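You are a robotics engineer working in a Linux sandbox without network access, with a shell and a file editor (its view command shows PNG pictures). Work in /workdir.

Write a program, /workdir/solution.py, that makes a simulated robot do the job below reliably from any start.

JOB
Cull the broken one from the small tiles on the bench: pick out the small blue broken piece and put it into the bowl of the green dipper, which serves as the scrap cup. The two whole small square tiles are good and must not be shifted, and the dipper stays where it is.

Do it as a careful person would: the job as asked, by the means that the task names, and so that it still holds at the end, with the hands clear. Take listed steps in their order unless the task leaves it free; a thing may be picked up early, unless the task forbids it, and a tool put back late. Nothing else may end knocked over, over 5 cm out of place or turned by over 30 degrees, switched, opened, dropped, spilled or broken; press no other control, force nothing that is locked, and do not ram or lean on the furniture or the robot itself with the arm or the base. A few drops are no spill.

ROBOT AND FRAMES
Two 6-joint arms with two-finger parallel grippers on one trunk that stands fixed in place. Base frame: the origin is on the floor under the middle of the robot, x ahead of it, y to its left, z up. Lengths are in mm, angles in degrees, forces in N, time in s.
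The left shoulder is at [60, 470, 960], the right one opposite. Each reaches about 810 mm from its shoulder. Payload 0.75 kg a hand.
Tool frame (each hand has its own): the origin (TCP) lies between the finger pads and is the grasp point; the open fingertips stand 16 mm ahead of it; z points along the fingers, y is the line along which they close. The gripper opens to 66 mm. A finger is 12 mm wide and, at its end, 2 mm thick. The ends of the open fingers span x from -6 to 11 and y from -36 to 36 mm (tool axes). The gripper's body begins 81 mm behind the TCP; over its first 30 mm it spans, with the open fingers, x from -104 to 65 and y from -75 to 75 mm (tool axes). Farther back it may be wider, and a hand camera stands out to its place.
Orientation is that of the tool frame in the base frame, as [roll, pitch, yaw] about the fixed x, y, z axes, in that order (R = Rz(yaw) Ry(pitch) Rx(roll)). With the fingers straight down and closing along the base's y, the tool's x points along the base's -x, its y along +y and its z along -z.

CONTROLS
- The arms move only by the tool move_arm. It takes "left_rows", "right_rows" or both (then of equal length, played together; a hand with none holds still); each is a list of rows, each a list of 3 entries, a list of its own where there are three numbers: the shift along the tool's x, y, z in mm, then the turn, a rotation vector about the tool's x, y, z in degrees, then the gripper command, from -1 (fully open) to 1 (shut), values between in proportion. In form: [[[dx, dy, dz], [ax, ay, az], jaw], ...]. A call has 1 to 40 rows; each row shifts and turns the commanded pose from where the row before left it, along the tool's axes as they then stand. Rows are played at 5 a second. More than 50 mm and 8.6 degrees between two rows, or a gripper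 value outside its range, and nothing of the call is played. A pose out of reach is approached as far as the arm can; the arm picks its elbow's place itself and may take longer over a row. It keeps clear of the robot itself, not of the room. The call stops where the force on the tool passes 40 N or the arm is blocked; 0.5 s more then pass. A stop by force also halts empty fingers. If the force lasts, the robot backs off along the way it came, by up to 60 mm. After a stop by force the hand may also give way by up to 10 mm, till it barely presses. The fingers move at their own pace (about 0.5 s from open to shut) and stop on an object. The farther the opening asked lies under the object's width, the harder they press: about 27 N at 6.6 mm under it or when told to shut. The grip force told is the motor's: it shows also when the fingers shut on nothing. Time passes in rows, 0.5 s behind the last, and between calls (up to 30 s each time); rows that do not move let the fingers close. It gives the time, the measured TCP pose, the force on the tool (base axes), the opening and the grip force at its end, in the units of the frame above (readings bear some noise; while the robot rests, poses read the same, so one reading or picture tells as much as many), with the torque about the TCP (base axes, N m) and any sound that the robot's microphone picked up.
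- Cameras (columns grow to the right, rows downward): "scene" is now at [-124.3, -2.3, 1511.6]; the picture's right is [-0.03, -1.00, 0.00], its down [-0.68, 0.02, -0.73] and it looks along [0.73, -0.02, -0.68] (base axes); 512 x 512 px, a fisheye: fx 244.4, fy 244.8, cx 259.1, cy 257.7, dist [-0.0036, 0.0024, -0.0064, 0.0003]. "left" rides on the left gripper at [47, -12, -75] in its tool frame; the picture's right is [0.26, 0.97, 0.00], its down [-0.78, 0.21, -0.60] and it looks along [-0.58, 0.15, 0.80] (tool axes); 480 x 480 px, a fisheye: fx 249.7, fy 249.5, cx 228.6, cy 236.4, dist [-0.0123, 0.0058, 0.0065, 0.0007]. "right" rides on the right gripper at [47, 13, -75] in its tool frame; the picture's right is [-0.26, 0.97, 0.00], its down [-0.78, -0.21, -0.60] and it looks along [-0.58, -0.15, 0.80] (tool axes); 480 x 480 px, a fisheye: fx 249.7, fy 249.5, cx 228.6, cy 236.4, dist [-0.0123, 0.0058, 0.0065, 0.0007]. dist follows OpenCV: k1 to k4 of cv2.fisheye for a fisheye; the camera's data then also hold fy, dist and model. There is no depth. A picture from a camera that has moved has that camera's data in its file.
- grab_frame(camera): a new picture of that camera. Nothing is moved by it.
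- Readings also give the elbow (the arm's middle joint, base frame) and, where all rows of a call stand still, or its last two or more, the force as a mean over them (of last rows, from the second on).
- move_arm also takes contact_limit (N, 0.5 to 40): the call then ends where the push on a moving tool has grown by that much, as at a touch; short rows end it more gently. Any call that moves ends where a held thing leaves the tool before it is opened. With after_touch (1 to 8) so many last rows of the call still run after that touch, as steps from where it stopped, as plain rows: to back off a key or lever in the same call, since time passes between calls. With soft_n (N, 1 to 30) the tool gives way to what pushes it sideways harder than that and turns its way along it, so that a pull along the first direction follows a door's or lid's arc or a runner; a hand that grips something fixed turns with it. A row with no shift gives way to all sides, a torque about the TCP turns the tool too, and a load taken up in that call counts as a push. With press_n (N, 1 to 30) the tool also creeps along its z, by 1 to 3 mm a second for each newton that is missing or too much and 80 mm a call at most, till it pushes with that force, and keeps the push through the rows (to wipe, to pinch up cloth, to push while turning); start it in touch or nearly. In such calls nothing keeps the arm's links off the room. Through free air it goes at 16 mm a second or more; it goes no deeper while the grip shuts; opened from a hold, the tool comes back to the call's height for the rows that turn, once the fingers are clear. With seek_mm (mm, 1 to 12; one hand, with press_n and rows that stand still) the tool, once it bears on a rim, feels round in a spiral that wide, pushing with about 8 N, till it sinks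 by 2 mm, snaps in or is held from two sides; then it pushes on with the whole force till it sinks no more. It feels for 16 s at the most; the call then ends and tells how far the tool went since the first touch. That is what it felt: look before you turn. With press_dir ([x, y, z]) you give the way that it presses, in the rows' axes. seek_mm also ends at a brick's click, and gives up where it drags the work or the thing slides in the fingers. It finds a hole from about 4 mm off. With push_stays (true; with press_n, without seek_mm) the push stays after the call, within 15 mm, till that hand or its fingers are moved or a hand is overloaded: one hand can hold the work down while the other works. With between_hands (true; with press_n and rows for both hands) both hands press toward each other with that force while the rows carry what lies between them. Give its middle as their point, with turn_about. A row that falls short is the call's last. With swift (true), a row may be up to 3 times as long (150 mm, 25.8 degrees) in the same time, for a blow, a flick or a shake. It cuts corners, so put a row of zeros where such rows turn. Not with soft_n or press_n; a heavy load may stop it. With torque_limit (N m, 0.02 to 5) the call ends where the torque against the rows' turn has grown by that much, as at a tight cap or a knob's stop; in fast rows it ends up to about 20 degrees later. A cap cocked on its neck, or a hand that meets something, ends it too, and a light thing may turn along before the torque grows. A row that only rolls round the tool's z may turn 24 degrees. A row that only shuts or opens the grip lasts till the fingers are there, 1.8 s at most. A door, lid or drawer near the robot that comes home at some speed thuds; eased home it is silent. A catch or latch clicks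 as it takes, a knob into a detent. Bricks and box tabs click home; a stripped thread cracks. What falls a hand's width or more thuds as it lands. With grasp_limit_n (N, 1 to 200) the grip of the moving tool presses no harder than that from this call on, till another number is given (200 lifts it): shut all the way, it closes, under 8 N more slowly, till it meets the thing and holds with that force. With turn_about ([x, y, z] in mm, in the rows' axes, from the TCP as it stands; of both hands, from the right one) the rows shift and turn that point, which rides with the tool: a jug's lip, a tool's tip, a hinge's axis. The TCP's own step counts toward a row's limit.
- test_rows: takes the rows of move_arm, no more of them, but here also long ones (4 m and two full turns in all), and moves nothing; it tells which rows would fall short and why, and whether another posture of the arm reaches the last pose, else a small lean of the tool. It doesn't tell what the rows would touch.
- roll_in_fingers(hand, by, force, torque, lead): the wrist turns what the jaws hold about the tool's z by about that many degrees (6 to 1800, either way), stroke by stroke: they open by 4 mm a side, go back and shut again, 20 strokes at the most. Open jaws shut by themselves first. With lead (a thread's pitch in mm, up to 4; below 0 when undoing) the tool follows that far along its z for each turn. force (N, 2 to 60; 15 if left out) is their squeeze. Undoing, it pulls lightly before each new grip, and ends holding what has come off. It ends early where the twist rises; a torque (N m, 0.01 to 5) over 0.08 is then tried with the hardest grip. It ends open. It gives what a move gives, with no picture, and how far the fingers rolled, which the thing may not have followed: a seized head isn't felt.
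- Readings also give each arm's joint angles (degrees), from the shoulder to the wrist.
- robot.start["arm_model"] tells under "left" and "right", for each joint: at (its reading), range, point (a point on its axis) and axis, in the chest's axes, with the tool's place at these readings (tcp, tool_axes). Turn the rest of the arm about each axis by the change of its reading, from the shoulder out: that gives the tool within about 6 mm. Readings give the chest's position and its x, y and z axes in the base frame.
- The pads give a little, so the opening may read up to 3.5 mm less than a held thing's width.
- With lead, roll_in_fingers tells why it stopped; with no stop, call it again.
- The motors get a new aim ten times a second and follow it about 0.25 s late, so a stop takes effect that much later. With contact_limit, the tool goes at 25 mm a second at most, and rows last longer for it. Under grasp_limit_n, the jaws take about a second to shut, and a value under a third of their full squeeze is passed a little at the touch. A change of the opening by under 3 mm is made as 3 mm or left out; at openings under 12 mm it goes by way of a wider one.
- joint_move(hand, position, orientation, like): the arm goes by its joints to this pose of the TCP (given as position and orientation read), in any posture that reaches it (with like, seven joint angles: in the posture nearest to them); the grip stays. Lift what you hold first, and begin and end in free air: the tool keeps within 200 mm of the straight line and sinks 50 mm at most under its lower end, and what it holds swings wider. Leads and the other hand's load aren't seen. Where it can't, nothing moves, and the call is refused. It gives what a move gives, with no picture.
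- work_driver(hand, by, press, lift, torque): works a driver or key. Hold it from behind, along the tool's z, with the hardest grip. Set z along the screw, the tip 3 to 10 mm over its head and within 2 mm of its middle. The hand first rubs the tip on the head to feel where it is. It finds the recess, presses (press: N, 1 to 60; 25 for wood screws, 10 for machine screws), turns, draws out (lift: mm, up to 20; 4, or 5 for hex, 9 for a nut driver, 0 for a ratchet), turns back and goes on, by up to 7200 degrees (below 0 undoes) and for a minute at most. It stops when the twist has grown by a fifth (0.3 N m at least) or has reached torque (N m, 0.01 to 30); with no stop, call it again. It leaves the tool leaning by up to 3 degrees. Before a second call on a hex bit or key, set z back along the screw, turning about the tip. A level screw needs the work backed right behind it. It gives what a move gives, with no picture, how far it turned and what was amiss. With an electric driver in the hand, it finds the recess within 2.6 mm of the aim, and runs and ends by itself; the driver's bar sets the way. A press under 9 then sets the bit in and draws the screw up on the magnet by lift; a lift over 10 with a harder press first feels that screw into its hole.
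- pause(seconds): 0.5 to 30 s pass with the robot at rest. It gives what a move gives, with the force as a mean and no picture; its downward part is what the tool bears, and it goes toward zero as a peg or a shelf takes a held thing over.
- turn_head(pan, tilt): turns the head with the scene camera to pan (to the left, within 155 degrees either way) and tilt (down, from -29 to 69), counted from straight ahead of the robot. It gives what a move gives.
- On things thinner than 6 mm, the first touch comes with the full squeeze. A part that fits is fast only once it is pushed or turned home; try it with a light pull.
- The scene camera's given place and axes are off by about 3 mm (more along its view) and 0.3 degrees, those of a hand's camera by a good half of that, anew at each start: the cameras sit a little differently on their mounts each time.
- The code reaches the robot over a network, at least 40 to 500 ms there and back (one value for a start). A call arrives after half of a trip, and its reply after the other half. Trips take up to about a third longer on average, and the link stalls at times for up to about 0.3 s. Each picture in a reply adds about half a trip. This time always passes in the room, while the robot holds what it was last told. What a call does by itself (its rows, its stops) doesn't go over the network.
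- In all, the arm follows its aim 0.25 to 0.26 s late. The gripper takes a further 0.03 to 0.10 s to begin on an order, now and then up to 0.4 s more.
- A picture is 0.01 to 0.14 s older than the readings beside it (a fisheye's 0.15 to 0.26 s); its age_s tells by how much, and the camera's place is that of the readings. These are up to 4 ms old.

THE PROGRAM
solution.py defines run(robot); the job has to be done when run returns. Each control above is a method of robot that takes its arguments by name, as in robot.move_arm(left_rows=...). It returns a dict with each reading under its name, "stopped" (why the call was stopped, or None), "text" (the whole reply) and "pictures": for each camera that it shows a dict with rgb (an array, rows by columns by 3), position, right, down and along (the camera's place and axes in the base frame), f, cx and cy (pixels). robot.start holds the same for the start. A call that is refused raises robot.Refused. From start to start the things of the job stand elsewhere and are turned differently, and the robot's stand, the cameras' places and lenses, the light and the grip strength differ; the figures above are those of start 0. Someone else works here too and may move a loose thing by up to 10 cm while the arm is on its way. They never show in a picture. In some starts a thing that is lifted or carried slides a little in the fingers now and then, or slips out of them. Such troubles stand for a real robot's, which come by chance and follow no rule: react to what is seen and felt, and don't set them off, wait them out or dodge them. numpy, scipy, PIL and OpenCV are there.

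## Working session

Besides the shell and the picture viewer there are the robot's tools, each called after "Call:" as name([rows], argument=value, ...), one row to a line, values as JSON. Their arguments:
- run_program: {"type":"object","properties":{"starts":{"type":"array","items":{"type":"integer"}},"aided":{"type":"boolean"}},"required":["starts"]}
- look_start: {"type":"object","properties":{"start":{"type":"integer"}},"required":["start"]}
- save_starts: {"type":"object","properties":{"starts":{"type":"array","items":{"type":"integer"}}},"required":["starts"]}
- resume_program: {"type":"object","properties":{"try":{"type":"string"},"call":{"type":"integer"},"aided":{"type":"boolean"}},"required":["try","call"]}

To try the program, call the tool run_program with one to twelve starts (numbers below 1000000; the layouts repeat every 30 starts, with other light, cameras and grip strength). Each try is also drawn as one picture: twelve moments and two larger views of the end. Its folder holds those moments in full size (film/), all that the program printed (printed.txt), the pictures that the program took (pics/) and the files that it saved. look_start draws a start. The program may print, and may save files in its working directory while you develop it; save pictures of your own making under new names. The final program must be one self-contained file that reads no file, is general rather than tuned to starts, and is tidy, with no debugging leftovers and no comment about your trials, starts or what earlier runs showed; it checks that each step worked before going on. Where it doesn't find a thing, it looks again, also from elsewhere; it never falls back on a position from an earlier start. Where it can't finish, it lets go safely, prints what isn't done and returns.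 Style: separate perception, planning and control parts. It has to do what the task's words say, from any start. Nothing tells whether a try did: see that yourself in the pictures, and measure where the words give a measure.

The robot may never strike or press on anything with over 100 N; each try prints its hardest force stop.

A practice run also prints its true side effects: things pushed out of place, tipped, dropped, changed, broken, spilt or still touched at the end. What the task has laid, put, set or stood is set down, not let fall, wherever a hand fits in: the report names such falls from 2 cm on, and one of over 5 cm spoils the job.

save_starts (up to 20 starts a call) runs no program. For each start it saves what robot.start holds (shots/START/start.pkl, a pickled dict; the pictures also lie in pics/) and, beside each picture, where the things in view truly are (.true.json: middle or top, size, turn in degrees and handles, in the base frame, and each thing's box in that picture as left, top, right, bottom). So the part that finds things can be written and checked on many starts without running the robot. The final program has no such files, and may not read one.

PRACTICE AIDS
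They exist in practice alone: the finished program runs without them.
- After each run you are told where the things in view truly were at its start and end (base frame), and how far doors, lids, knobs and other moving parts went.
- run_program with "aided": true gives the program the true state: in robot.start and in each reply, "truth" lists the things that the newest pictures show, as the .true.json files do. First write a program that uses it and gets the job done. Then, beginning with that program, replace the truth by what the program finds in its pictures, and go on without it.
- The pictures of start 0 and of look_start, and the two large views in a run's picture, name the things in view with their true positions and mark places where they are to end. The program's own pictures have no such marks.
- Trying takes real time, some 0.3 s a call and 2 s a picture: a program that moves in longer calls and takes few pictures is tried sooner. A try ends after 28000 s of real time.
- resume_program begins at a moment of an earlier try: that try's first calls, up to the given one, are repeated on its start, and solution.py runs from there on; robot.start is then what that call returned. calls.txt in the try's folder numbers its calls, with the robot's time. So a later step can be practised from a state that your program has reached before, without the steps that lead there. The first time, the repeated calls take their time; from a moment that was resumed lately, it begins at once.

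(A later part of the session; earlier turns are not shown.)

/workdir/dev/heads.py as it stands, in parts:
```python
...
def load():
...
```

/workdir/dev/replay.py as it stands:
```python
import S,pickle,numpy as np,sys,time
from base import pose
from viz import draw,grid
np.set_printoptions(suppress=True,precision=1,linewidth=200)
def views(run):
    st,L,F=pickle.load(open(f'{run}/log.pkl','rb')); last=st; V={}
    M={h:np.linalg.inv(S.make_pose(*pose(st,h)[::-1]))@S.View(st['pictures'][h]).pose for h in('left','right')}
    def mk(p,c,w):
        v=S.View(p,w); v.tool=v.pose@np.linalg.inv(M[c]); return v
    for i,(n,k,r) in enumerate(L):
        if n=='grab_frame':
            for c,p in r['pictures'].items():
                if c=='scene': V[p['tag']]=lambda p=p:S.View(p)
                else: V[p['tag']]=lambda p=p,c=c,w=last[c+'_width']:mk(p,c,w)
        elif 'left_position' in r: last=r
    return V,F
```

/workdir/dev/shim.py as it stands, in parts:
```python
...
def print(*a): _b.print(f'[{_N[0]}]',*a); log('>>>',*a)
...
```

```bash
cd /workdir/dev; cat p1_perc.py; cat shim.py
```

```text
# ----------------------------------------------------------------------------------
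# Perception
# ----------------------------------------------------------------------------------

MAP_STEP = 2.0


def bench_grid(z):
    """Points at one height all over the part of the bench that is worked on."""
    x, y = np.meshgrid(np.arange(340, 690, MAP_STEP), np.arange(-460, 280, MAP_STEP), indexing="ij")
    return np.stack([x, y, np.full_like(x, z)], -1)


class View:
    """One fisheye picture, colour balanced, with the pose of its camera."""

    def __init__(self, picture, opening=FULL_OPENING, held=None):
        # Of a hand's camera: the tool's pose, its opening, and the piece's pose in it.
        self.tool, self.opening, self.held = None, opening, held
        self.pose = make_pose(axes_from(picture["along"], picture["right"]), picture["position"])
        self.origin = self.pose[:3, 3]
        self.focal = np.array([picture["f"], picture.get("fy", picture["f"])])
        self.centre = np.array([picture["cx"], picture["cy"]])
        self.lens = np.r_[np.asarray(picture.get("dist", np.zeros(4)))[::-1], 1.0]
        self.rgb = np.asarray(picture["rgb"], np.float32)
        self.rgb = self._balanced(self.rgb)

    def _balanced(self, rgb):
        """Take out the colour cast: the commonest tint of the grey bench, or else of the whole picture."""
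        smooth = cv2.blur(rgb, (3, 3))
        bench = bench_grid(BENCH_Z)[::4, ::4].reshape(-1, 3)
        columns, rows = self.project(bench[~self.hides(bench)]).astype(int).T
        for pixels in (smooth[rows, columns], smooth[::5, ::5].reshape(-1, 3)):
            high, low = pixels.max(1), pixels.min(1)
            grey = pixels[(high - low < 0.3 * high) & (high > 95) & (high < 245)]
            if len(grey) > 200:
                break
        else:
            return rgb
        tints = grey / grey.mean(1, keepdims=True)
        apart = np.linalg.norm(tints[::len(tints) // 200 + 1, None] - tints, axis=2)
        commonest = (np.exp(-(apart / 0.015) ** 2) @ grey.mean(1) ** 4).argmax()
        cast = np.median(tints[apart[commonest] < 0.02], axis=0)
        clipped = np.clip((rgb.min(2, keepdims=True) - 215) / 35, 0, 1)
        return (rgb / cast * (1 - clipped) + rgb * clipped).astype(np.float32)

    def project(self, points):
        q = (np.asarray(points, float) - self.origin) @ self.pose[:3, :3]
        radius = np.hypot(q[..., 0], q[..., 1]) + 1e-9
        theta = np.arctan2(radius, q[..., 2])
        bent = theta * np.polyval(self.lens, theta ** 2)
        return q[..., :2] * (bent / radius)[..., None] * self.focal + self.centre

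    def ray(self, pixels):
        m = (np.asarray(pixels, float) - self.centre) / self.focal
        bent = np.linalg.norm(m, axis=-1, keepdims=True) + 1e-9
        theta = bent
        for _ in range(6):
            theta = bent / np.polyval(self.lens, theta ** 2)
        return np.concatenate([m * np.sin(theta) / bent, np.cos(theta)], -1) @ self.pose[:3, :3].T

    def from_above(self, z):
        """The bench's grid at this height, and the colour seen at each of its points."""
        grid = bench_grid(z)
        pixels = self.project(grid).astype(np.float32)
        return grid, cv2.remap(self.rgb, pixels[..., 0], pixels[..., 1], cv2.INTER_LINEAR)

    def hides(self, points):
        """Which points lie outside the picture or behind the fingers of the camera's hand."""
        pixels = self.project(points)
        size = np.array(self.rgb.shape[1::-1])
        hidden = ((pixels < 3) | (pixels > size - 4)).any(1)
        hidden |= np.linalg.norm(pixels - self.centre, axis=1) > 1.08 * self.focal[0]
        if self.tool is not None:
            sight = np.linspace(self.origin, points, 40)[10:-1]
            x, y, z = np.moveaxis(transform(np.linalg.inv(self.tool), sight), -1, 0)
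            half_width, thickness = finger_section(FINGER_TIP - z)
            out = np.abs(y) - self.opening / 2
            hidden |= ((z < FINGER_TIP + 2) & (np.abs(x - PAD_X) < half_width + 3)
                       & (out > -1) & (out < thickness + 3)).any(0)
        return hidden


class CloseUp:
    """A distortion-free crop of a view around a point, at a fixed scale there."""

    SCALE = 2.0  # pixels per mm

    def __init__(self, view, target, reach):
        self.origin = view.origin
        self.axes = axes_from(target - view.origin, view.pose[:3, 0])
        self.focal = self.SCALE * np.linalg.norm(target - view.origin)
        self.middle = int(reach * self.SCALE)
        steps = np.arange(2 * self.middle + 1)
        source = view.project(self.origin + self.ray(np.stack(np.meshgrid(steps, steps), -1)))
        source = source.astype(np.float32)
        rgb = cv2.remap(view.rgb, source[..., 0], source[..., 1], cv2.INTER_LINEAR)
        self.rgb = cv2.GaussianBlur(rgb, (0, 0), 0.8)

    def project(self, points):
        q = (points - self.origin) @ self.axes
        return q[..., :2] / np.maximum(q[..., 2:], 1.0) * self.focal + self.middle

    def ray(self, pixels):
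        m = (np.asarray(pixels, float) - self.middle) / self.focal
        return unit(np.concatenate([m, np.ones_like(m[..., :1])], -1)) @ self.axes.T

    def point(self, pixels):
        """The points seen at these pixels, taken to be as far off as the target."""
        return self.origin + self.ray(pixels) * self.focal / self.SCALE

    def sample(self, pixels):
        pixels = pixels.astype(np.float32)
        return cv2.remap(self.rgb, pixels[..., 0], pixels[..., 1], cv2.INTER_LINEAR)


def blueness(rgb, brightness=0):
    """How blue each pixel is for its own brightness, or for the given one if it is darker."""
    red, green, blue = np.moveaxis(rgb, -1, 0)
    return (blue - red - 2 * np.maximum(green - blue, 0)) / (np.maximum(blue, brightness) + 60)


def greenness(rgb):
    red, green, blue = np.moveaxis(rgb, -1, 0)
    return (green - np.maximum(red, blue)) / (green + 25)


def orangeness(rgb):
    red, green, blue = np.moveaxis(rgb, -1, 0)
    return (np.minimum(red, 1.3 * green) - blue - 2 * np.maximum(green - red, 0)) / (red + 60)


def blurred(image, mm):
    return cv2.GaussianBlur(image, (0, 0), mm / MAP_STEP)


def blobs(mask, gap):
    """The pixels (column, row) of each patch of the mask; gaps this wide are bridged."""
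    joined = cv2.dilate(mask.astype(np.uint8), np.ones((gap, gap), np.uint8))
    count, labels = cv2.connectedComponents(joined)
    found = [np.argwhere(mask & (labels == i))[:, ::-1] for i in range(1, count)]
    return sorted(found, key=len, reverse=True)


def peak(grid, score, least):
    """The point of the grid with the highest score, if that is high enough."""
    log('      peak %.3f' % score.max())  # DEV
    return grid[np.unravel_index(score.argmax(), score.shape)] if score.max() > least else None


def spot_tiles(view):
    """The middle of the stacked tiles: four orange corners, with no orange between or around them."""
    grid, rgb = view.from_above(TILES_Z)
    orange = np.maximum(blurred(orangeness(rgb), 4), 0)

    def around(radius, directions):
        return [np.roll(orange, np.round(radius * d / MAP_STEP).astype(int), (0, 1)) for d in directions[:, :2]]

    scores = []
    for first in range(0, 18, 3):
        corners, sides = CIRCLE[first::18], CIRCLE[(first + 9) % 18::18]
        outside = np.median(around(0.7 * TILE_WIDTH, sides) + around(0.9 * TILE_WIDTH, corners), 0)
        scores.append(np.min(around(0.5 * TILE_WIDTH, corners), 0) - orange - outside)
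    return peak(grid, blurred(np.max(scores, 0), 3), 0.08)


def spot_piece(view, least=0.06):
    """Roughly where the piece lies: the spot of its size that is bluest against its surroundings."""
    grid, rgb = view.from_above(TILES_Z + PIECE_THICKNESS / 2)
    blue = np.maximum(blueness(rgb), 0)
    return peak(grid, blurred(blue, 8) - 1.5 * blurred(blue, 40), least)


def spot_bowl(view):
    """Roughly where the bowl's mouth is: the middle of the deepest green."""
    grid, rgb = view.from_above(MOUTH_Z)
    green = blurred(greenness(rgb), 5)
    log('      green %.3f' % green.max())  # DEV
    cells = blobs(green > max(0.65 * green.max(), 0.15), 5)
    if not cells or len(cells[0]) * MAP_STEP ** 2 < 600:
        return None
    return grid[cells[0][:, 1], cells[0][:, 0]].mean(0)


def resting_poses(origin, ray, tiles):
    """The ways the piece can rest on a line of sight: on a face or a side, on the tiles or beside them."""
    poses = []
    for floor, (down, height) in itertools.product((TILES_Z, BENCH_Z), zip(PIECE_NORMALS, PIECE_FACE_DISTANCES)):
        place = origin + ray * (floor + height - origin[2]) / ray[2]
        beyond_tiles = np.abs(place - tiles)[:2].max() - TILE_WIDTH / 2
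        if beyond_tiles < 15 if floor == TILES_Z else beyond_tiles > -15:
            poses += [make_pose(turn(UP * yaw) @ axes_from(-down, AHEAD + LEFT).T, place)
                      for yaw in np.arange(8) * np.pi / 4]
    return poses


@dataclass
class Doubt:
    """How far a guessed pose may be off: shifts and turns along these axes."""
    shift: tuple
    degrees: tuple
    axes: np.ndarray

    def apply(self, pose, x):
        return nudged(pose, self.axes @ (x[:3] * self.shift),
                      self.axes @ np.radians(x[3:] * self.degrees))


@dataclass
class Sighting:
    """A fitted pose, the share of its outline that was seen, and a score to compare fits by."""
    pose: np.ndarray
    quality: float
    score: float = 0.0


class PieceFitter:
    """Fits the piece's prism to a close-up: first to its blue, then to its edges."""

    DIRECTIONS = np.array([(np.cos(a), np.sin(a)) for a in np.arange(32) * np.pi / 16])
    STEP = 0.5  # pixels between samples across an edge

    def __init__(self, view, place):
        self.view = view
        self.crop = CloseUp(view, place, 75)
        self.threshold, self.brightness = 0.08, 0
        self.blue = self._blue_patch()
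        if self.blue is not None:
            # The dark fingers mirror the blue; against the piece's brightness that counts for little.
            colours = self.crop.rgb[self.blue[:, 1], self.blue[:, 0]]
            self.brightness = np.median(colours[:, 2])
            self.threshold = max(0.08, 0.35 * np.percentile(blueness(colours), 90))
            self.blue = self._blue_patch()
        if self.blue is not None:
            self.extent = np.percentile(self.blue @ self.DIRECTIONS.T, 99.5, axis=0)

    def _blue_patch(self):
        patches = blobs(blueness(self.crop.rgb, self.brightness) > self.threshold, 9)
        return max((pixels for pixels in patches if len(pixels) > 100), key=self._prominence, default=None)

    def _prominence(self, pixels):
        off = np.linalg.norm(pixels.mean(0) - self.crop.middle) / CloseUp.SCALE
        return len(pixels) / (1 + (off / 35) ** 2)

    def fit(self, guesses, doubt):
        """The best fit that starts from one of the guessed poses, or None."""
        if self.blue is None or not guesses:
            return None
        rough = sorted((self._fit_blue(guess, doubt) for guess in guesses), key=lambda fit: fit[0])
        starts = [(guess, x) for _, guess, x in rough[:32]]
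        if len(guesses) == 1:
            starts.append((guesses[0], np.zeros(6)))
        _, _, guess, x = max((self._fit_edges(guess, doubt, x) for guess, x in starts), key=lambda fit: fit[0])
        # A side face is easily missed or taken for a wider one: try the neighbouring fits too.
        nearer = 14 * unit(self.view.origin - guess[:3, 3]) @ doubt.axes / doubt.shift
        steps = np.vstack([np.r_[nearer, 0, 0, 0], 1.2 * np.eye(6)[3:]])
        score, quality, _, x = max((self._fit_edges(guess, doubt, x + step) for step in (0, *steps, *-steps)),
                                   key=lambda fit: fit[0])
        return Sighting(doubt.apply(guess, x), quality, score)

    def _spare(self, pose):
        """By how many pixels the prism reaches beyond the blue, in each direction."""
        corners = self.crop.project(transform(pose, PIECE_CORNERS))
        return (corners @ self.DIRECTIONS.T).max(0) - self.extent

    def _fit_blue(self, guess, doubt):
        def residuals(x):
            spare = self._spare(doubt.apply(guess, x))
            return np.r_[np.where(spare < 0, spare / 2, 0.6 * np.log1p(np.abs(spare) / 4)), x]

        result = least_squares(residuals, np.zeros(6), method="lm", max_nfev=70)
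        return result.cost, guess, result.x

    def _visible_edges(self, pose):
        """Points on the edges in sight, their directions, and how much each one counts."""
        eye = transform(np.linalg.inv(pose), self.crop.origin)
        facing = (PIECE_NORMALS @ eye - PIECE_FACE_DISTANCES) / np.linalg.norm(eye)
        corners = self.crop.project(transform(pose, PIECE_CORNERS))
        samples = []
        for a, b, *faces in PIECE_EDGES:
            low, high = np.sort(facing[faces])
            # The far edge of a face that is seen at a graze cannot be told from the near one.
            if high < 0.1:
                continue
            count = int(np.linalg.norm(corners[a] - corners[b]) / 6)
            side = PIECE_CORNERS[b] - PIECE_CORNERS[a]
            samples += [(*(PIECE_CORNERS[a] + side * (i + 0.5) / count), *unit(side), low < 0.1)
                        for i in range(count)]
        samples = np.reshape(samples, (-1, 7))
        shown = ~self.view.hides(transform(pose, samples[:, :3]))
        return samples[shown, :3], samples[shown, 3:6], samples[shown, 6] > 0

    def _edge_strength(self, pose, points, along, outline, reach):
        """How well each offset across the edges looks like an edge of the piece."""
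        pixels = self.crop.project(transform(pose, points))
        tangent = unit(self.crop.project(transform(pose, points + along)) - pixels)
        normal = tangent[:, ::-1] * (1, -1)
        normal *= np.sign(((pixels - self.crop.project(pose[:3, 3])) * normal).sum(1, keepdims=True))
        offsets = np.arange(-reach - 5, reach + 5.1, self.STEP)
        line = pixels[:, None] + normal[:, None] * offsets[:, None]
        colour = np.mean([self.crop.sample(line + tangent[:, None] * s) for s in (-4, -2, 0, 2, 4)], 0)
        tone = np.log(colour + 30)
        change = tone[:, 13:-7] - tone[:, 7:-13] - 0.22 * (tone[:, 20:] - tone[:, :-20])
        shade = change.mean(2, keepdims=True)
        strength = np.sqrt(shade[..., 0] ** 2 + 2 * ((change - shade) ** 2).sum(2))
        peak = strength >= cv2.dilate(strength, np.ones((1, 9), np.uint8))
        # The piece is blue or grey, never warm or green, and nothing beside it is blue.
        blue = blueness(colour, self.brightness)
        own = np.clip(1 + (blue + 0.08) / 0.15, 0.05, 1)
        foreign = np.clip(1 - (blue - self.threshold) / 0.1, 0.2, 1)
        likely = np.minimum(own[:, :-20], own[:, 3:-17]) * np.where(outline[:, None], foreign[:, 20:], own[:, 20:])
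        return pixels, normal, offsets[10:-10], peak * likely * strength / (strength + 0.04)

    def _fit_edges(self, guess, doubt, x):
        """Score, share of the outline matched, guess and parameters of the nearest fit."""
        for reach in (10, 7, 5, 3, 3):
            pose = doubt.apply(guess, x)
            points, along, outline = self._visible_edges(pose)
            if len(points) < 8:
                return -np.inf, 0.0, guess, x
            pixels, normal, offsets, strength = self._edge_strength(pose, points, along, outline, reach)
            best = (strength * np.exp(-(offsets / reach) ** 2)).argmax(1)
            weight = strength[np.arange(len(best)), best]
            edge = pixels + normal * offsets[best, None]

            def misses(x):
                seen = self.crop.project(transform(doubt.apply(guess, x), points))
                return ((seen - edge) * normal).sum(1)

            def residuals(x):
                miss = misses(x)
                robust = np.sign(miss) * np.sqrt(np.log1p((miss * 3 / reach) ** 2))
                overflow = np.minimum(self._spare(doubt.apply(guess, x)) + 3, 0)
                return np.r_[1.5 * weight * robust, overflow / 2, x]

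            x = least_squares(residuals, x, method="lm", max_nfev=28).x
        match = weight * np.exp(-(misses(x) / 1.5) ** 2)
        overflow = np.maximum(-self._spare(doubt.apply(guess, x)) - 3, 0).mean()
        score = (match - np.where(outline, 0.3, 0.2)).sum() - 10 * overflow - 0.5 * x @ x
        quality = (match[outline] > 0.3).sum() / max(outline.sum(), 15) - 0.2 * overflow
        return score, quality, guess, x


def likelier(usual, unusual):
    """The usual sighting, unless it is poor and the one that the function gives is clearly better."""
    if usual is None or usual.quality > 0.8:
        return usual
    other = unusual()
    return other if other.score > usual.score + 7 else usual


def find_resting_piece(view, place, tiles):
    """The pose of the piece that rests near a place, any way up; it may lean on something."""
    fitter = PieceFitter(view, place)
    if fitter.blue is None:
        return None
    guesses = resting_poses(view.origin, fitter.crop.ray(fitter.blue.mean(0)), tiles)
    return likelier(fitter.fit(guesses, Doubt((15, 15, 4), (3, 3, 20), np.eye(3))),
                    lambda: fitter.fit(guesses, Doubt((15, 15, 5), (18, 18, 20), np.eye(3))))


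def track_piece(view, guess, shift, degrees):
    """The pose of the piece, known to within about so many mm and degrees."""
    doubt = Doubt(np.ones(3) * shift, np.ones(3) * degrees, guess[:3, :3])
    return PieceFitter(view, guess[:3, 3]).fit([guess], doubt)


def track_resting_piece(view, piece):
    """The pose of the piece that rests about so."""
    doubt = Doubt((6, 6, 6), (2.5, 2.5, 4), np.eye(3))
    return PieceFitter(view, piece[:3, 3]).fit([levelled(piece)], doubt)


def track_held_piece(view):
    """The pose of the piece in the camera's own hand, where it can only slide between the pads."""
    guess, axes = view.tool @ view.held, view.tool[:3, :3]
    pad = np.array([PAD_X, 0, FINGER_TIP / 2])
    swung = [view.tool @ make_pose(turn(LEFT * angle), pad) @ nudged(view.held, -pad)
             for angle in np.radians(np.arange(-75, 76, 15))]
    fitter = PieceFitter(view, guess[:3, 3])
    seen = likelier(fitter.fit([guess], Doubt((4, 1.5, 4), (1, 5, 1), axes)),
                    lambda: fitter.fit(swung, Doubt((10, 1.5, 10), (2, 10, 2), axes)))
    if seen is not None:
        # It cannot have slid upwards, so a fit that lies higher has taken it to be too near.
        sight, rise = unit(seen.pose[:3, 3] - view.origin), max(seen.pose[2, 3] - guess[2, 3], 0)
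        seen.pose = nudged(seen.pose, sight * min(rise, 10) / max(-sight[2], 0.8))
    return seen


class Rim:
    """The bowl's rim in one view: where the green of the inside ends at the pale lip."""

    def __init__(self, view, place):
        self.view = view
        self.crop = CloseUp(view, place, 95)
        found = np.vstack([self._border(level) for level in (0.2, 0.36, 0.5)])
        found = found[np.unique(found[:, :2] // 2.5, axis=0, return_index=True)[1]]
        # The bowl's outside is never as deep a green as most of its inside.
        self.pixels, self.weights = found[:, :2], np.clip((found[:, 2] - 0.15) / 0.25, 0.2, 1)

    def _border(self, level):
        """Column, row and inner greenness of each clear step on the border of this much green."""
        green = greenness(self.crop.rgb)
        mask = np.zeros(green.shape, np.uint8)
        for patch in blobs(green > level, 3):
            mask[patch[:, 1], patch[:, 0]] = len(patch) > 300
        contours = cv2.findContours(mask, cv2.RETR_EXTERNAL, cv2.CHAIN_APPROX_NONE)[0]
        if not contours:
            return np.zeros((0, 3))
        pixels = np.vstack(contours)[:, 0]
        slope_y, slope_x = np.gradient(cv2.GaussianBlur(mask.astype(np.float32), (0, 0), 3))
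        normal = -unit(np.stack([slope_x, slope_y], -1)[pixels[:, 1], pixels[:, 0]])
        offsets = np.arange(-6, 6.1, 0.5)
        colour = self.crop.sample(pixels[:, None] + normal[:, None] * offsets[:, None])
        green = greenness(colour)
        each, at = np.arange(len(pixels)), (green[:, :-8] - green[:, 8:]).argmax(1)
        inner, outer = colour[each, at], colour[each, at + 8]
        edge = pixels + normal * offsets[at + 4, None]
        clear = (greenness(inner) - greenness(outer) > 0.04 + 0.15 * greenness(inner))
        clear &= (outer[:, 0] > inner[:, 0] + 8) & (blueness(outer) < 0.08) & ~self._covered(edge + 3 * normal)
        return np.column_stack([edge, greenness(inner)])[clear]

    def _covered(self, pixels):
        covered = self.view.hides(self.crop.point(pixels))
        if self.view.held is not None:
            covered |= self._beyond(pixels, transform(self.view.tool @ self.view.held, PIECE_CORNERS)) < 4
        return covered

    def _beyond(self, pixels, points):
        """How far each pixel lies outside the convex picture of these points."""
        extent = (self.crop.project(points) @ CIRCLE.T[:2]).max(0)
        return (pixels @ CIRCLE.T[:2] - extent).max(1)

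    def misses(self, bowl):
        return self._beyond(self.pixels, transform(bowl, RIM))

    def middle(self):
        return self.crop.point(np.average(self.pixels, 0, self.weights ** 3))

    def share_matched(self, bowl):
        matched = self.pixels[np.abs(self.misses(bowl)) < 2] - self.crop.project(bowl[:3, 3])
        return len(np.unique(np.arctan2(matched[:, 1], matched[:, 0]) // (np.pi / 12))) / 24


def find_bowl(views, guess, shift, degrees):
    """The bowl's pose, known to within about so many mm and degrees.

    One view leaves two mirrored tilts open; several views share the tilt and settle it.
    """
    rims = [Rim(view, guess[:3, 3]) for view in views]
    if min(len(rim.pixels) for rim in rims) < 25:
        return None
    doubt = Doubt(np.ones(3) * shift, (degrees, degrees, 0), guess[:3, :3])

    def poses(x):
        return [doubt.apply(guess, np.r_[place, x[:2], 0]) for place in x[2:].reshape(-1, 3)]

    def residuals(x, tolerance):
        parts = [x]
        for rim, pose in zip(rims, poses(x)):
            miss = rim.misses(pose)
            parts.append(0.35 * rim.weights * np.sign(miss) * np.sqrt(np.log1p((miss / tolerance) ** 2)))
        return np.concatenate(parts)

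    def settle(x):
        for tolerance in (8, 3, 1.5):
            result = least_squares(residuals, x, args=(tolerance,), method="lm", max_nfev=25 * len(x))
            x = result.x
        return result

    seen = np.concatenate([(rim.middle() - guess[:3, 3]) @ doubt.axes / shift for rim in rims])
    tilts = [(0, 0)] if len(views) == 1 else CIRCLE[::18, :2]
    starts = [np.zeros(2 + len(seen))] + [np.r_[tilt, seen] for tilt in tilts]
    found = poses(min(map(settle, starts), key=lambda result: result.cost).x)
    place = np.mean([pose[:3, 3] for pose in found], axis=0)
    return Sighting(make_pose(found[0][:3, :3], place), min(map(Rim.share_matched, rims, found)))


def lies_in_bowl(piece, bowl):
    return np.linalg.norm((piece[:3, 3] - transform(bowl, -BELLY_DEPTH * UP))[:2]) < MOUTH_RADIUS


def piece_in_bowl(view, bowl):
    """Whether a good part of the piece's blue is seen through the bowl's mouth."""
    x, y = np.meshgrid(*[np.arange(-MOUTH_RADIUS, MOUTH_RADIUS)] * 2)
    mouth = transform(bowl, np.stack([x, y, 0 * x], -1)[np.hypot(x, y) < 0.9 * MOUTH_RADIUS])
    columns, rows = view.project(mouth[~view.hides(mouth)]).round().astype(int).T
    colours = cv2.blur(view.rgb, (3, 3))[rows, columns]
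    # Glare on the green looks pale blue, since the green is the first to be clipped.
    blue = (blueness(colours, 80) > 0.1) & (colours[:, 1] < 238) & (colours[:, 2] > colours[:, 1])
    log('      blue', blue.sum())  # DEV
    return blue.sum() > 120


# ---- development shim ----
import pickle as _pk, traceback as _tb
from PIL import Image as _Im
_DEV=open('dev.txt','w')
import builtins as _b
def log(*a): _b.print(*a,file=_DEV,flush=True)
def print(*a): _b.print(f'[{_N[0]}]',*a); log('>>>',*a)
_LOG=[]; _IMS=[]; _N=[0]; _FITS=[]
def _draw(view,place,pieces=(),mouths=(),text='',reach=75,size=300):
    c=CloseUp(view,np.array(place,float),reach); im=(255*np.clip(c.rgb/255,0,1)**.85).astype(np.uint8); k=size/im.shape[0]
    im=cv2.resize(im,(size,size),interpolation=cv2.INTER_CUBIC)
    P=lambda X:(((c.project(X)+.5)*k-.5)*16).astype(np.int32)
    for T,col in zip(pieces,[(255,0,0),(255,255,0)]):
        if T is None: continue
        q=P(transform(T,PIECE_CORNERS))
        cv2.polylines(im,[q[:4],q[4:]]+[q[[i,i+4]] for i in range(4)],True,col,1,cv2.LINE_AA,4)
    a=np.linspace(0,6.283,60)
    for T,col in zip(mouths,[(255,0,255),(255,255,0)]):
        if T is None: continue
        cv2.polylines(im,[P(transform(T,np.c_[np.cos(a),np.sin(a),0*a]*MOUTH_RADIUS)),P(transform(T,[[0,0,0],[0,0,-63]]))],True,col,1,cv2.LINE_AA,4)
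    cv2.putText(im,text,(3,14),0,.45,(0,0,0),3);cv2.putText(im,text,(3,14),0,.45,(255,255,0),1)
    return im
def _wrap(name,kind):
    f=globals()[name]
    def g(view,*a):
        if name=='track_held_piece': g0=view.held; guess=view.tool@g0
        else: g0=guess=a[0]
        r=f(view,*a); a=a[1:]
        if name=='find_bowl':
            for v in view[:-1]:
                _FITS.append((name,v.tag,g0,a,r and r.pose,-1)); _IMS.append(_draw(v,guess[:3,3],mouths=[r and r.pose],text=v.tag,reach=70))
            view=view[-1]
            if r: log('        tilt %.0f to %.0f'%(np.degrees(np.arccos(r.pose[2,2])),np.degrees(np.arctan2(r.pose[1,2],r.pose[0,2]))))
        pl=guess if guess.ndim==1 else guess[:3,3]
        T=None if r is None else r.pose; q=-1 if r is None else r.quality
        _FITS.append((name,view.tag,g0,a,T,q))
        log(f'   [{view.tag}] {name} q={q:.2f}',None if T is None else (T[:3,3].round(1),(T[:3,3]-pl).round(1)),'' if T is None or guess.ndim==1 else np.degrees(turn_between(guess,T)).round(1))
        _IMS.append(_draw(view,pl if T is None else T[:3,3],**{kind:[T]},text=f'{view.tag} {name[:10]} {q:.2f}',reach=55 if kind=='pieces' else 70))
        return r
    globals()[name]=g
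_wrap('find_resting_piece','pieces');_wrap('track_resting_piece','pieces');_wrap('track_held_piece','pieces');_wrap('track_piece','pieces');_wrap('find_bowl','mouths')
_vi=View.__init__
def _vinit(s,p,*a,**k): _vi(s,p,*a,**k); s.tag=p.get('tag','?')
View.__init__=_vinit
def _tq(r,h):
    p=np.array(r[h+'_position'])-(60,470 if h=='left' else -470,960)
    return (np.cross(p,r[h+'_force'])/1000+r[h+'_moment'])@unit(np.cross(p,UP))
class _Spy:
    def __init__(s,r): s._r=r; s.start=r.start; s.Refused=r.Refused
    def __getattr__(s,n):
        f=getattr(s._r,n)
        def g(**k):
            r=f(**k); _N[0]+=1
            for c,p in r.get('pictures',{}).items(): p['tag']=f'{_N[0]}{c[0]}'
            _LOG.append((n,k,r))
            for t in r.get('truth',[]) if n=='grab_frame' else []:
                if t['name'] in('green dipper','broken tile piece'): log('        TRUE',t['name'][:6],t['centre'],t.get('yaw'),t.get('tilt'))
            if n=='move_arm':
                for h in('left','right'):
                    if h+'_rows' in k: log(f' {_N[0]} t={r["clock"]} {h} n={len(k[h+"_rows"])}',r[h+'_position'],'F',r[h+'_force'],'w',r[h+'_width'],r[h+'_finger_force'],'T%.1f'%_tq(r,h),'q',np.round(r[h+'_joint angles']).astype(int)[[0,1,3,4,5,6]],r['stopped'] or '',[l for l in r['text'].split('\n') if 'reach' in l or 'clear' in l] or '',{a:b for a,b in r.items() if 'sound' in a or 'heard' in a} or '')
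            return r
        return g
_run=run
def run(robot):
    try: _run(_Spy(robot))
    except Exception: print(_tb.format_exc()); raise
    finally:
        _pk.dump((robot.start,_LOG,_FITS),open('log.pkl','wb'))
        if _IMS:
            ims=_IMS+[np.zeros_like(_IMS[0])]*(-len(_IMS)%6)
            _Im.fromarray(np.vstack([np.hstack(ims[i:i+6]) for i in range(0,len(ims),6)])).save('fits.png')

def _wrap2(name):
    f=globals()[name]
    def g(view,*a):
        r=f(view,*a); log(f'   [{view.tag}] {name}',None if r is None else r.round()); return r
    globals()[name]=g
_wrap2('spot_tiles');_wrap2('spot_piece');_wrap2('spot_bowl')
```

```bash
cd /workdir/dev; cat t65.py; cat t66.py; cat t8.py; pip list 2>/dev/null | head -40; ls ../runs | tail -14; ls ../runs/025_start382
```

```text
# piece pose at release, in level axes of the dipper (along handle, aside, up; from the mouth's middle)
from replay import *
import glob
np.set_printoptions(precision=0,suppress=True,linewidth=200)
rows=[]
for run in sorted(sum([glob.glob('../runs/'+g) for g in sys.argv[1:]],[])):
    try: st,L,F=pickle.load(open(f'{run}/log.pkl','rb'))
    except: continue
    idx=[i for i,(n,k,r) in enumerate(L) if n=='move_arm' and 'left_rows' in k and 23<r['left_width']<28]
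    if not idx: continue
    i=idx[0]; V,_=views(run)
    H=[f for f in F if f[0]=='track_held_piece' and int(f[1][:-1])<=i+1][-1]; held=np.linalg.inv(V[H[1]]().tool)@H[4]
    Bf=[f for f in F if f[0]=='find_bowl' and f[4] is not None and int(f[1][:-1])<=i+1][-1]; B=Bf[4]
    if int(Bf[1][:-1])!=i: continue
    tool=V[Bf[1]]().tool; P=tool@held
    hd=S.unit(B[:3,2]*(1,1,0)); D=S.make_pose(S.axes_from(S.UP,hd),B[:3,3]); Q=np.linalg.inv(D)@P
    c=S.transform(Q,np.c_[S.PIECE_OUTLINE,np.zeros(4)])
    gap=S.floor_gap(S.transform(np.linalg.inv(B)@P,S.PIECE_CORNERS)).min()
    s=int(run.split('start')[1])
    rows.append((s%30,f'{run[8:]:14s} L{s%30:2d} COM {Q[:3,3]} sharp {c[1]} blunt {c[2]} back {c[3]} heel {c[0]} off-plane {np.degrees(np.arcsin(abs(Q[0,2]))):3.0f} facetilt {np.degrees(np.arcsin(Q[2,2])):3.0f} gap {gap:.0f} tilt {np.degrees(np.arccos(B[2,2])):.0f}'))
for _,r in sorted(rows): print(r)
import S,numpy as np,sys
from t8 import *
for s in map(int,sys.argv[1:]):
    B,O=bowl(s); C=B[:3,3]; n=B[:3,2]; hd=S.unit(n*(1,1,0)); D=S.make_pose(S.axes_from(S.UP,hd),C)
    o='%2d %4.0f'%(s,np.degrees(np.arctan2(n[1],n[0])))
    for h,cs in(('left',-1),('left',1)):
        H=np.linalg.inv(S.face_grip(cs).pose);l=S.plan_lowering(K[h],B,H,18)
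        if l is None: o+='| none'; continue
        T=l.tool; Q=np.linalg.inv(D)@T@H; c=S.transform(Q,np.c_[S.PIECE_OUTLINE,np.zeros(4)])
        o+=' | c%4.0f d%3.0f r%3.0f lean %2.0f roll %4.0f view %2.0f off %2.0f'%(l.cost,l.depth,l.room,np.degrees(np.arccos(-T[2,2])),po(h,T)[3],np.degrees(S.angle_between(S.transform(T,S.CAMERA)-C,n)),np.degrees(np.arcsin(abs(Q[0,2]))))+' sh %3.0f %3.0f %3.0f bl %3.0f %3.0f %3.0f'%(*c[1],*c[2])
    print(o,flush=True)
import S,pickle,numpy as np,json,glob,time,sys
np.set_printoptions(suppress=True,precision=0,linewidth=200)
st=pickle.load(open('../shots/0/start.pkl','rb'))
SUR=S.Surroundings()
K={h:S.Kinematics(st['arm_model'][h],st['chest position'],SUR) for h in('left','right')}
po=lambda h,T:np.array(K[h].posture(T)).round()
def bowl(s):
    th={t['name']:t for f in glob.glob(f'../shots/{s}/pics/*.true.json') for t in json.load(open(f))['things']}
    d=th['green dipper'];yaw=np.radians(d['yaw']);t=np.radians(d['tilt']);h=np.array([np.cos(yaw),np.sin(yaw),0]); n=h*np.sin(t)+[0,0,np.cos(t)]
    C=np.array(d['centre'])-49.5*(h*np.cos(t)-[0,0,np.sin(t)])+33*n; B=S.make_pose(S.axes_from(n,S.AHEAD),C)
    O=np.array(th['small diamond tile']['centre']); SUR.place_tiles(O); SUR.place_dipper(B); return B,O
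if __name__=='__main__':
  for s in range(30):
    B,O=bowl(s); C=B[:3,3]; n=B[:3,2]; side=S.unit(np.cross(S.UP,n)); hd=S.unit(n*(1,1,0))
    print(s,C[:2]-O[:2],'%.0f'%np.degrees(np.arctan2(n[1],n[0])),end=' '); t0=time.time()
    for h,cs in(('left',-1),('left',1)):
        H=np.linalg.inv(S.face_grip(cs).pose);l=S.plan_lowering(K[h],B,H,18)
        if l is None: print('| none',end=' '); continue
        T=l.tool; P=T@H
        print('| c%4.0f d%3.0f r%3.0f lean %2.0f roll %4.0f view %2.0f along %3.0f'%(l.cost,l.depth,l.parameters[3],np.degrees(np.arccos(-T[2,2])),po(h,T)[3],np.degrees(S.angle_between(S.transform(T,S.CAMERA)-C,n)),(P[:3,3]-C)@hd),np.array(K[h].room(T)),end=' ')
    c,ts=S.plan_bowl_views(K['left'],S.make_pose(position=C)); print('V %.0f'%c,po('left',ts[0])[3],'t%.1f'%(time.time()-t0))
024_start358
024_start360
025_start362
025_start371
025_start374
025_start377
025_start378
025_start381
025_start382
025_start383
025_start385
025_start387
025_start390
025_start417
calls.txt
dev.txt
film
film.png
fits.png
log.pkl
pics
printed.txt
solution.py
```

```bash
cd /workdir/dev; python3 t65.py '02[2-5]*' 2>&1 | cut -c1-190; python3 t66.py $(seq 0 29); cat ../shots/22/pics/000_scene.true.json | python3 -c "
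import json,sys
for t in json.load(sys.stdin)['things']:
    if 'dipper' in t['name'] or 'tile' in t['name']: print(t)"
```

```text
022_start300   L 0 COM [  0.   5. -24.] sharp [-14.   5. -60.] blunt [ 24.  19. -32.] back [14.  6.  0.] heel [-16. -11.   3.] off-plane  28 facetilt -12 gap 2 tilt 24
024_start360   L 0 COM [  1.   5. -24.] sharp [-15.   6. -60.] blunt [ 24.  20. -33.] back [15.  7. -0.] heel [-14. -10.   3.] off-plane  28 facetilt -13 gap 2 tilt 24
025_start390   L 0 COM [  2.  -0. -17.] sharp [-10.  -6. -54.] blunt [ 14.  25. -24.] back [12.  7.  8.] heel [ -4. -23.   9.] off-plane  59 facetilt -12 gap 9 tilt 24
022_start301   L 1 COM [  5.   3. -23.] sharp [  1. -13. -59.] blunt [  3.  30. -34.] back [ 7. 18.  0.] heel [  8. -16.   6.] off-plane  83 facetilt  -7 gap 5 tilt 21
022_start302   L 2 COM [ -4.  -1. -24.] sharp [  3.  12. -60.] blunt [-25. -18. -33.] back [-12. -12.   1.] heel [14. 10.  5.] off-plane  41 facetilt   7 gap 6 tilt 20
025_start362   L 2 COM [ -5.  -0. -23.] sharp [ -8.  20. -56.] blunt [-19. -23. -35.] back [ -5. -18.  -1.] heel [10. 12.  6.] off-plane  62 facetilt  17 gap 7 tilt 20
022_start303   L 3 COM [  4.  -2. -16.] sharp [  1.   7. -54.] blunt [  5. -30. -22.] back [  7. -13.  10.] heel [ 6. 21. 10.] off-plane  85 facetilt   5 gap 7 tilt 17
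022_start304   L 4 COM [ -6.   2. -29.] sharp [-24. -25. -50.] blunt [ -1.  18. -53.] back [  8.  23. -18.] heel [-1. -0.  6.] off-plane  60 facetilt  -8 gap 5 tilt 23
022_start305   L 5 COM [ -4.  -1. -25.] sharp [-24. -22. -51.] blunt [ -4.  22. -43.] back [10. 18. -9.] heel [  5. -12.   7.] off-plane  59 facetilt -23 gap 5 tilt 38
022_start306   L 6 COM [  2.   3. -20.] sharp [-14.  27. -47.] blunt [ 18. -10. -39.] back [ 15. -15.  -3.] heel [-6.  5. 14.] off-plane  48 facetilt  -8 gap 8 tilt 20
022_start307   L 7 COM [  7.   2. -21.] sharp [  5. -13. -57.] blunt [  5.  29. -31.] back [ 8. 16.  3.] heel [ 10. -18.   8.] off-plane  85 facetilt  -4 gap 5 tilt 20
022_start308   L 8 COM [  6.  -0. -14.] sharp [  4. -25. -44.] blunt [ 15.  21. -31.] back [ 9. 20.  5.] heel [ -1. -10.  19.] off-plane  73 facetilt   8 gap 5 tilt 22
022_start309   L 9 COM [ -5.  -3. -24.] sharp [ -0.  17. -57.] blunt [-19. -24. -38.] back [-10. -20.  -3.] heel [7. 8. 7.] off-plane  60 facetilt   9 gap 7 tilt 20
022_start310   L10 COM [  5.  -2. -10.] sharp [  2. -28. -39.] blunt [ 13.  19. -28.] back [ 8. 19.  8.] heel [ -2. -10.  24.] off-plane  74 facetilt   8 gap 5 tilt 21
022_start311   L11 COM [ -5.  -3. -23.] sharp [  7.   4. -59.] blunt [-29. -15. -32.] back [-16. -10.   1.] heel [14.  6.  5.] off-plane  27 facetilt   2 gap 7 tilt 20
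025_start371   L11 COM [ -4.   1. -24.] sharp [ -6.  21. -57.] blunt [-15. -22. -36.] back [ -4. -17.  -2.] heel [ 9. 14.  6.] off-plane  66 facetilt  15 gap 6 tilt 20
023_start312   L12 COM [ -5.   0. -26.] sharp [-11.  26. -55.] blunt [-10. -22. -43.] back [ -1. -20.  -8.] heel [ 4. 10.  7.] off-plane  76 facetilt  14 gap 5 tilt 20
024_start342   L12 COM [ -3.  -2. -26.] sharp [-11.  26. -53.] blunt [ -8. -23. -45.] back [  1. -24. -10.] heel [5. 6. 7.] off-plane  76 facetilt  14 gap 6 tilt 20
023_start313   L13 COM [  3.   3. -20.] sharp [ -8.  -7. -56.] blunt [  5.  31. -27.] back [10. 14.  5.] heel [  6. -20.   7.] off-plane  74 facetilt -14 gap 6 tilt 21
024_start343   L13 COM [  1.   3. -19.] sharp [-10.  -7. -55.] blunt [  4.  31. -26.] back [10. 14.  5.] heel [  5. -20.   7.] off-plane  73 facetilt -15 gap 6 tilt 21
024_start344   L14 COM [ 5. -0. -6.] sharp [  7. -31. -29.] blunt [ 12.  18. -27.] back [ 5. 24.  8.] heel [-3. -2. 28.] off-plane  75 facetilt  14 gap 7 tilt 24
025_start374   L14 COM [ 8.  1. -9.] sharp [ 17. -27. -34.] blunt [ 11.  21. -30.] back [ 2. 24.  6.] heel [ 0. -4. 25.] off-plane  75 facetilt  14 gap 6 tilt 24
023_start315   L15 COM [ -6.  -2. -26.] sharp [-31. -23. -47.] blunt [  5.  11. -49.] back [ 14.  14. -14.] heel [-3. -5.  9.] off-plane  42 facetilt  -6 gap 6 tilt 22
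024_start345   L15 COM [ -7.  -2. -28.] sharp [-32. -23. -49.] blunt [  2.  12. -51.] back [ 12.  15. -17.] heel [-3. -5.  7.] off-plane  45 facetilt  -9 gap 4 tilt 21
023_start316   L16 COM [  4.   4. -16.] sharp [-11.  31. -41.] blunt [ 19.  -8. -37.] back [ 16. -16.  -1.] heel [-5.  3. 18.] off-plane  50 facetilt -12 gap 5 tilt 23
023_start317   L17 COM [ -4.  -0. -26.] sharp [-18.  25. -52.] blunt [ -5. -22. -45.] back [  6. -21. -10.] heel [4. 9. 7.] off-plane  68 facetilt  17 gap 6 tilt 22
024_start347   L17 COM [ -6.  -2. -27.] sharp [-19.  24. -52.] blunt [ -7. -23. -46.] back [  4. -23. -11.] heel [2. 7. 6.] off-plane  69 facetilt  16 gap 6 tilt 22
025_start377   L17 COM [ -6.  -0. -25.] sharp [-10.  24. -55.] blunt [-15. -23. -40.] back [ -4. -20.  -5.] heel [ 6. 10.  7.] off-plane  70 facetilt  16 gap 6 tilt 23
024_start348   L18 COM [ -4.  -1. -26.] sharp [-36. -10. -47.] blunt [ 11.   5. -50.] back [ 20.   6. -15.] heel [-2. -2.  9.] off-plane  17 facetilt  -3 gap 7 tilt 18
025_start378   L18 COM [ -6.   1. -26.] sharp [ -8.  25. -56.] blunt [-16. -21. -42.] back [ -5. -19.  -7.] heel [ 6. 10.  5.] off-plane  69 facetilt  16 gap 5 tilt 19
024_start349   L19 COM [  4.  -0. -24.] sharp [ -5.  20. -56.] blunt [ 14. -22. -39.] back [ 11. -17.  -3.] heel [-2. 12.  9.] off-plane  66 facetilt  -1 gap 6 tilt 19
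024_start350   L20 COM [  3.  -2. -15.] sharp [ -1.  26. -41.] blunt [ 15. -20. -34.] back [  8. -25.   1.] heel [-6.  1. 19.] off-plane  66 facetilt -12 gap 7 tilt 19
025_start381   L21 COM [ -8.  -1. -28.] sharp [-22.  22. -56.] blunt [-10. -24. -45.] back [  1. -21. -10.] heel [ 1. 10.  4.] off-plane  69 facetilt  19 gap 2 tilt 25
024_start352   L22 COM [  4.  -0. -20.] sharp [-12.  -1. -55.] blunt [ 31.   1. -31.] back [19.  0.  4.] heel [-14.  -1.  10.] off-plane   2 facetilt   1 gap 6 tilt 20
025_start382   L22 COM [  5.   1. -11.] sharp [  4. -27. -38.] blunt [ 15.  20. -29.] back [ 7. 22.  7.] heel [-5. -6. 23.] off-plane  70 facetilt  13 gap 6 tilt 20
025_start383   L23 COM [  3.   1. -16.] sharp [ -5. -26. -44.] blunt [ 16.  18. -35.] back [11. 22.  0.] heel [-6. -3. 17.] off-plane  61 facetilt  11 gap 7 tilt 18
025_start385   L25 COM [ -7.   1. -22.] sharp [-16. -20. -53.] blunt [-20.  24. -32.] back [-3. 19. -0.] heel [ 11. -12.   6.] off-plane  59 facetilt -25 gap 7 tilt 34
024_start357   L27 COM [  4.   4. -16.] sharp [ -9.   3. -53.] blunt [ 31.  10. -24.] back [16.  5.  9.] heel [-17.  -2.  12.] off-plane  12 facetilt  -3 gap 11 tilt 23
025_start387   L27 COM [ 1. 12. -9.] sharp [ 21.   2. -40.] blunt [ -8.  37. -21.] back [-15.  22.  12.] heel [-2. -8. 20.] off-plane  53 facetilt  22 gap 3 tilt 23
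025_start417   L27 COM [ 5. 12. -4.] sharp [ 26.  -3. -34.] blunt [  2.  37. -17.] back [-9. 25. 16.] heel [-1. -7. 26.] off-plane  58 facetilt  24 gap 9 tilt 23
024_start358   L28 COM [  5.   2. -16.] sharp [ -3.  -4. -54.] blunt [  9.  30. -20.] back [11.  9. 10.] heel [  5. -24.   8.] off-plane  76 facetilt -10 gap 9 tilt 16
 0  -95 | c -41 d 15 r  8 lean 28 roll   -7 view 66 off 53 sh -12  -1 -52 bl  16  27 -22 | c -47 d 16 r  7 lean 30 roll  140 view 12 off 82 sh   5  -7 -54 bl  12  28 -20
 1 -113 | c -70 d 24 r 11 lean 14 roll  -16 view 47 off 82 sh  -2 -15 -58 bl   4  29 -36 | c -67 d 22 r  9 lean 15 roll  -47 view 41 off 65 sh -12  31 -44 bl   9 -14 -45
 2   81 | c -70 d 23 r 11 lean 22 roll   -4 view 43 off 64 sh  -6  15 -58 bl -16 -26 -33 | c -71 d 24 r 10 lean 23 roll  -23 view 43 off 69 sh -19 -32 -47 bl -16  17 -44
 3   34 | c -55 d 18 r  9 lean 26 roll   14 view 58 off 80 sh  -1   8 -56 bl   7 -30 -25 | c -57 d 18 r  9 lean 25 roll -152 view 13 off 83 sh   7   8 -55 bl   4 -30 -25
 4   68 | c -75 d 26 r 12 lean 11 roll  -28 view 34 off 76 sh -12  23 -55 bl  -3 -24 -44 | c -75 d 27 r 11 lean 12 roll   -0 view 33 off 67 sh -17 -24 -53 bl   1  21 -46
 5  172 | c -72 d 25 r 11 lean 23 roll   59 view 38 off 62 sh -24 -23 -50 bl  -8  23 -44 | c -73 d 25 r 11 lean 23 roll   22 view 32 off 59 sh -27  24 -48 bl  -7 -21 -45
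 6 -107 | c -67 d 23 r 10 lean 17 roll  -24 view 50 off 80 sh  -3 -14 -58 bl   5  29 -34 | c -66 d 23 r 10 lean 16 roll  153 view 18 off 82 sh  -2 -14 -58 bl   4  29 -35
 7 -125 | c -67 d 23 r 10 lean 19 roll  -17 view 50 off 83 sh  -1 -12 -58 bl   2  30 -33 | c -64 d 23 r 10 lean 19 roll  152 view 19 off 78 sh   2 -11 -59 bl  -3  31 -33
 8  -62 | c -59 d 15 r  9 lean  9 roll   85 view 40 off 70 sh   0  27 -43 bl  14 -19 -34 | c -59 d 15 r  9 lean  9 roll  -94 view 36 off 70 sh   0  27 -43 bl  14 -19 -34
 9   63 | c -74 d 25 r 12 lean 14 roll   -7 view 40 off 78 sh  -6  19 -57 bl  -6 -27 -39 | c -74 d 26 r 11 lean 14 roll    6 view 38 off 70 sh -16 -28 -50 bl  -1  18 -47
10  -52 | c -58 d 14 r  9 lean  9 roll   85 view 41 off 73 sh   3  25 -43 bl  13 -22 -32 | c -57 d 12 r  9 lean 11 roll  -99 view 37 off 70 sh   2  27 -40 bl  15 -19 -31
11   95 | c -71 d 23 r 12 lean 23 roll  -34 view 42 off 65 sh -10  18 -56 bl -18 -25 -34 | c -71 d 24 r 10 lean 22 roll  -28 view 43 off 62 sh -24 -30 -44 bl  -4  15 -47
12  116 | c -74 d 26 r 12 lean 17 roll  -55 view 31 off 71 sh -11  24 -55 bl -15 -23 -41 | c -75 d 26 r 11 lean 16 roll  -50 view 35 off 68 sh -20 -25 -52 bl  -4  21 -46
13 -136 | c -63 d 21 r 10 lean 24 roll   -4 view 53 off 80 sh  -4  -8 -57 bl  -1  32 -29 | c -62 d 20 r 10 lean 22 roll -159 view  7 off 67 sh -12  -8 -55 bl   7  30 -31
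14  -45 | c -46 d  7 r  8 lean 16 roll  -98 view 36 off 71 sh  20 -23 -34 bl   9  24 -26 | c -45 d  7 r  8 lean 16 roll  -76 view 48 off 69 sh  21  22 -34 bl   7 -24 -26
15   76 | c -72 d 23 r 12 lean 21 roll  -11 view 41 off 66 sh  -7  17 -57 bl -16 -25 -34 | c -72 d 26 r 10 lean 21 roll   -3 view 40 off 60 sh -25 -28 -47 bl  -4  16 -48
16 -100 | c -59 d 18 r 10 lean 23 roll  -25 view 56 off 78 sh  -4 -11 -55 bl   7  29 -27 | c -60 d 20 r  9 lean 22 roll  158 view  8 off 74 sh  -7 -10 -56 bl   6  29 -30
17  105 | c -74 d 25 r 12 lean 19 roll  -42 view 34 off 70 sh -12  22 -55 bl -14 -25 -40 | c -75 d 26 r 11 lean 17 roll  -33 view 36 off 65 sh -22 -25 -51 bl  -5  20 -47
18  110 | c -73 d 25 r 12 lean 20 roll  -52 view 33 off 68 sh -13  23 -55 bl -17 -24 -40 | c -74 d 26 r 11 lean 19 roll  -43 view 36 off 64 sh -24 -26 -50 bl  -6  20 -46
19  -65 | c -71 d 24 r 11 lean  8 roll  -57 view 44 off 76 sh  -4 -20 -56 bl   8  25 -39 | c -70 d 25 r 10 lean  3 roll  -92 view 31 off 66 sh  -8  24 -53 bl  11 -20 -44
20  -74 | c -58 d 15 r  9 lean 10 roll   92 view 40 off 64 sh  -3  28 -42 bl  16 -16 -35 | c -58 d 15 r  9 lean 10 roll  -82 view 37 off 68 sh  -0  27 -42 bl  15 -19 -34
21   84 | c -73 d 25 r 12 lean 20 roll  -38 view 37 off 71 sh -15  21 -55 bl -13 -26 -39 | c -74 d 26 r 11 lean 19 roll  -26 view 37 off 66 sh -24 -26 -50 bl  -8  20 -46
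22  -44 | c -51 d 11 r  8 lean 12 roll  -81 view 43 off 75 sh   8 -23 -40 bl  12  24 -28 | c -50 d 11 r  8 lean 13 roll  104 view 39 off 72 sh   6 -24 -40 bl  14  23 -29
23   -4 | c -56 d 19 r  7 lean 14 roll   42 view 53 off 71 sh   4  16 -53 bl  17 -25 -31 | c -58 d 14 r  9 lean 11 roll   84 view 36 off 64 sh  -2 -29 -41 bl  17  16 -34
24   59 | c -69 d 23 r 10 lean 20 roll    7 view 46 off 73 sh  -2  13 -59 bl  -8 -29 -33 | c -68 d 22 r 10 lean 22 roll    6 view 45 off 71 sh -16 -33 -43 bl  -6  15 -45
25 -177 | c -65 d 22 r 10 lean 33 roll   14 view 45 off 56 sh -14 -13 -57 bl -21  26 -28 | c -64 d 20 r 10 lean 33 roll   17 view 46 off 58 sh -26  33 -35 bl -10 -13 -44
26  -90 | c -73 d 25 r 11 lean  7 roll  -29 view 42 off 76 sh  -5 -19 -56 bl   7  26 -41 | c -71 d 26 r 10 lean  6 roll  -71 view 32 off 60 sh -12  25 -53 bl  12 -17 -46
27  -79 | c -39 d  7 r  7 lean 25 roll  -88 view 45 off 57 sh  28 -10 -37 bl   2  28 -19 | c -42 d 19 r  5 lean 27 roll  153 view 12 off 50 sh  -4  -3 -56 bl  23  23 -25
28 -132 | c -55 d 16 r 10 lean 30 roll  -10 view 57 off 78 sh  -1  -6 -53 bl  -1  30 -21 | c -57 d 17 r 10 lean 27 roll -159 view  4 off 67 sh -12  -5 -53 bl   7  30 -24
29   54 | c -75 d 26 r 12 lean 10 roll  -10 view 37 off 79 sh  -8  21 -56 bl  -2 -25 -42 | c -75 d 26 r 11 lean 12 roll    6 view 35 off 75 sh -12 -26 -53 bl  -2  22 -45
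{'name': 'broken tile piece', 'centre': [503.0, -132.0, 891.0], 'size': [65.0, 46.0, 18.0], 'yaw': -90.0, 'tilt': 0, 'foot_top_z': [882.0, 900.0], 'box': [358, 291, 377, 305]}
{'name': 'green dipper', 'centre': [519.0, 29.0, 871.0], 'size': [191.0, 92.0, 66.0], 'yaw': -44.0, 'tilt': 21, 'foot_top_z': [804.0, 938.0], 'box': [303, 273, 344, 300]}
{'name': 'small diamond tile', 'centre': [500.0, -130.0, 874.0], 'size': [100.0, 100.0, 16.0], 'yaw': -90.0, 'tilt': 0, 'foot_top_z': [866.0, 882.0], 'box': [350, 285, 380, 318]}
{'name': 'small flower tile', 'centre': [500.0, -130.0, 858.0], 'size': [100.0, 100.0, 16.0], 'yaw': -90.0, 'tilt': 0, 'foot_top_z': [850.0, 866.0], 'box': [348, 291, 378, 320]}
```

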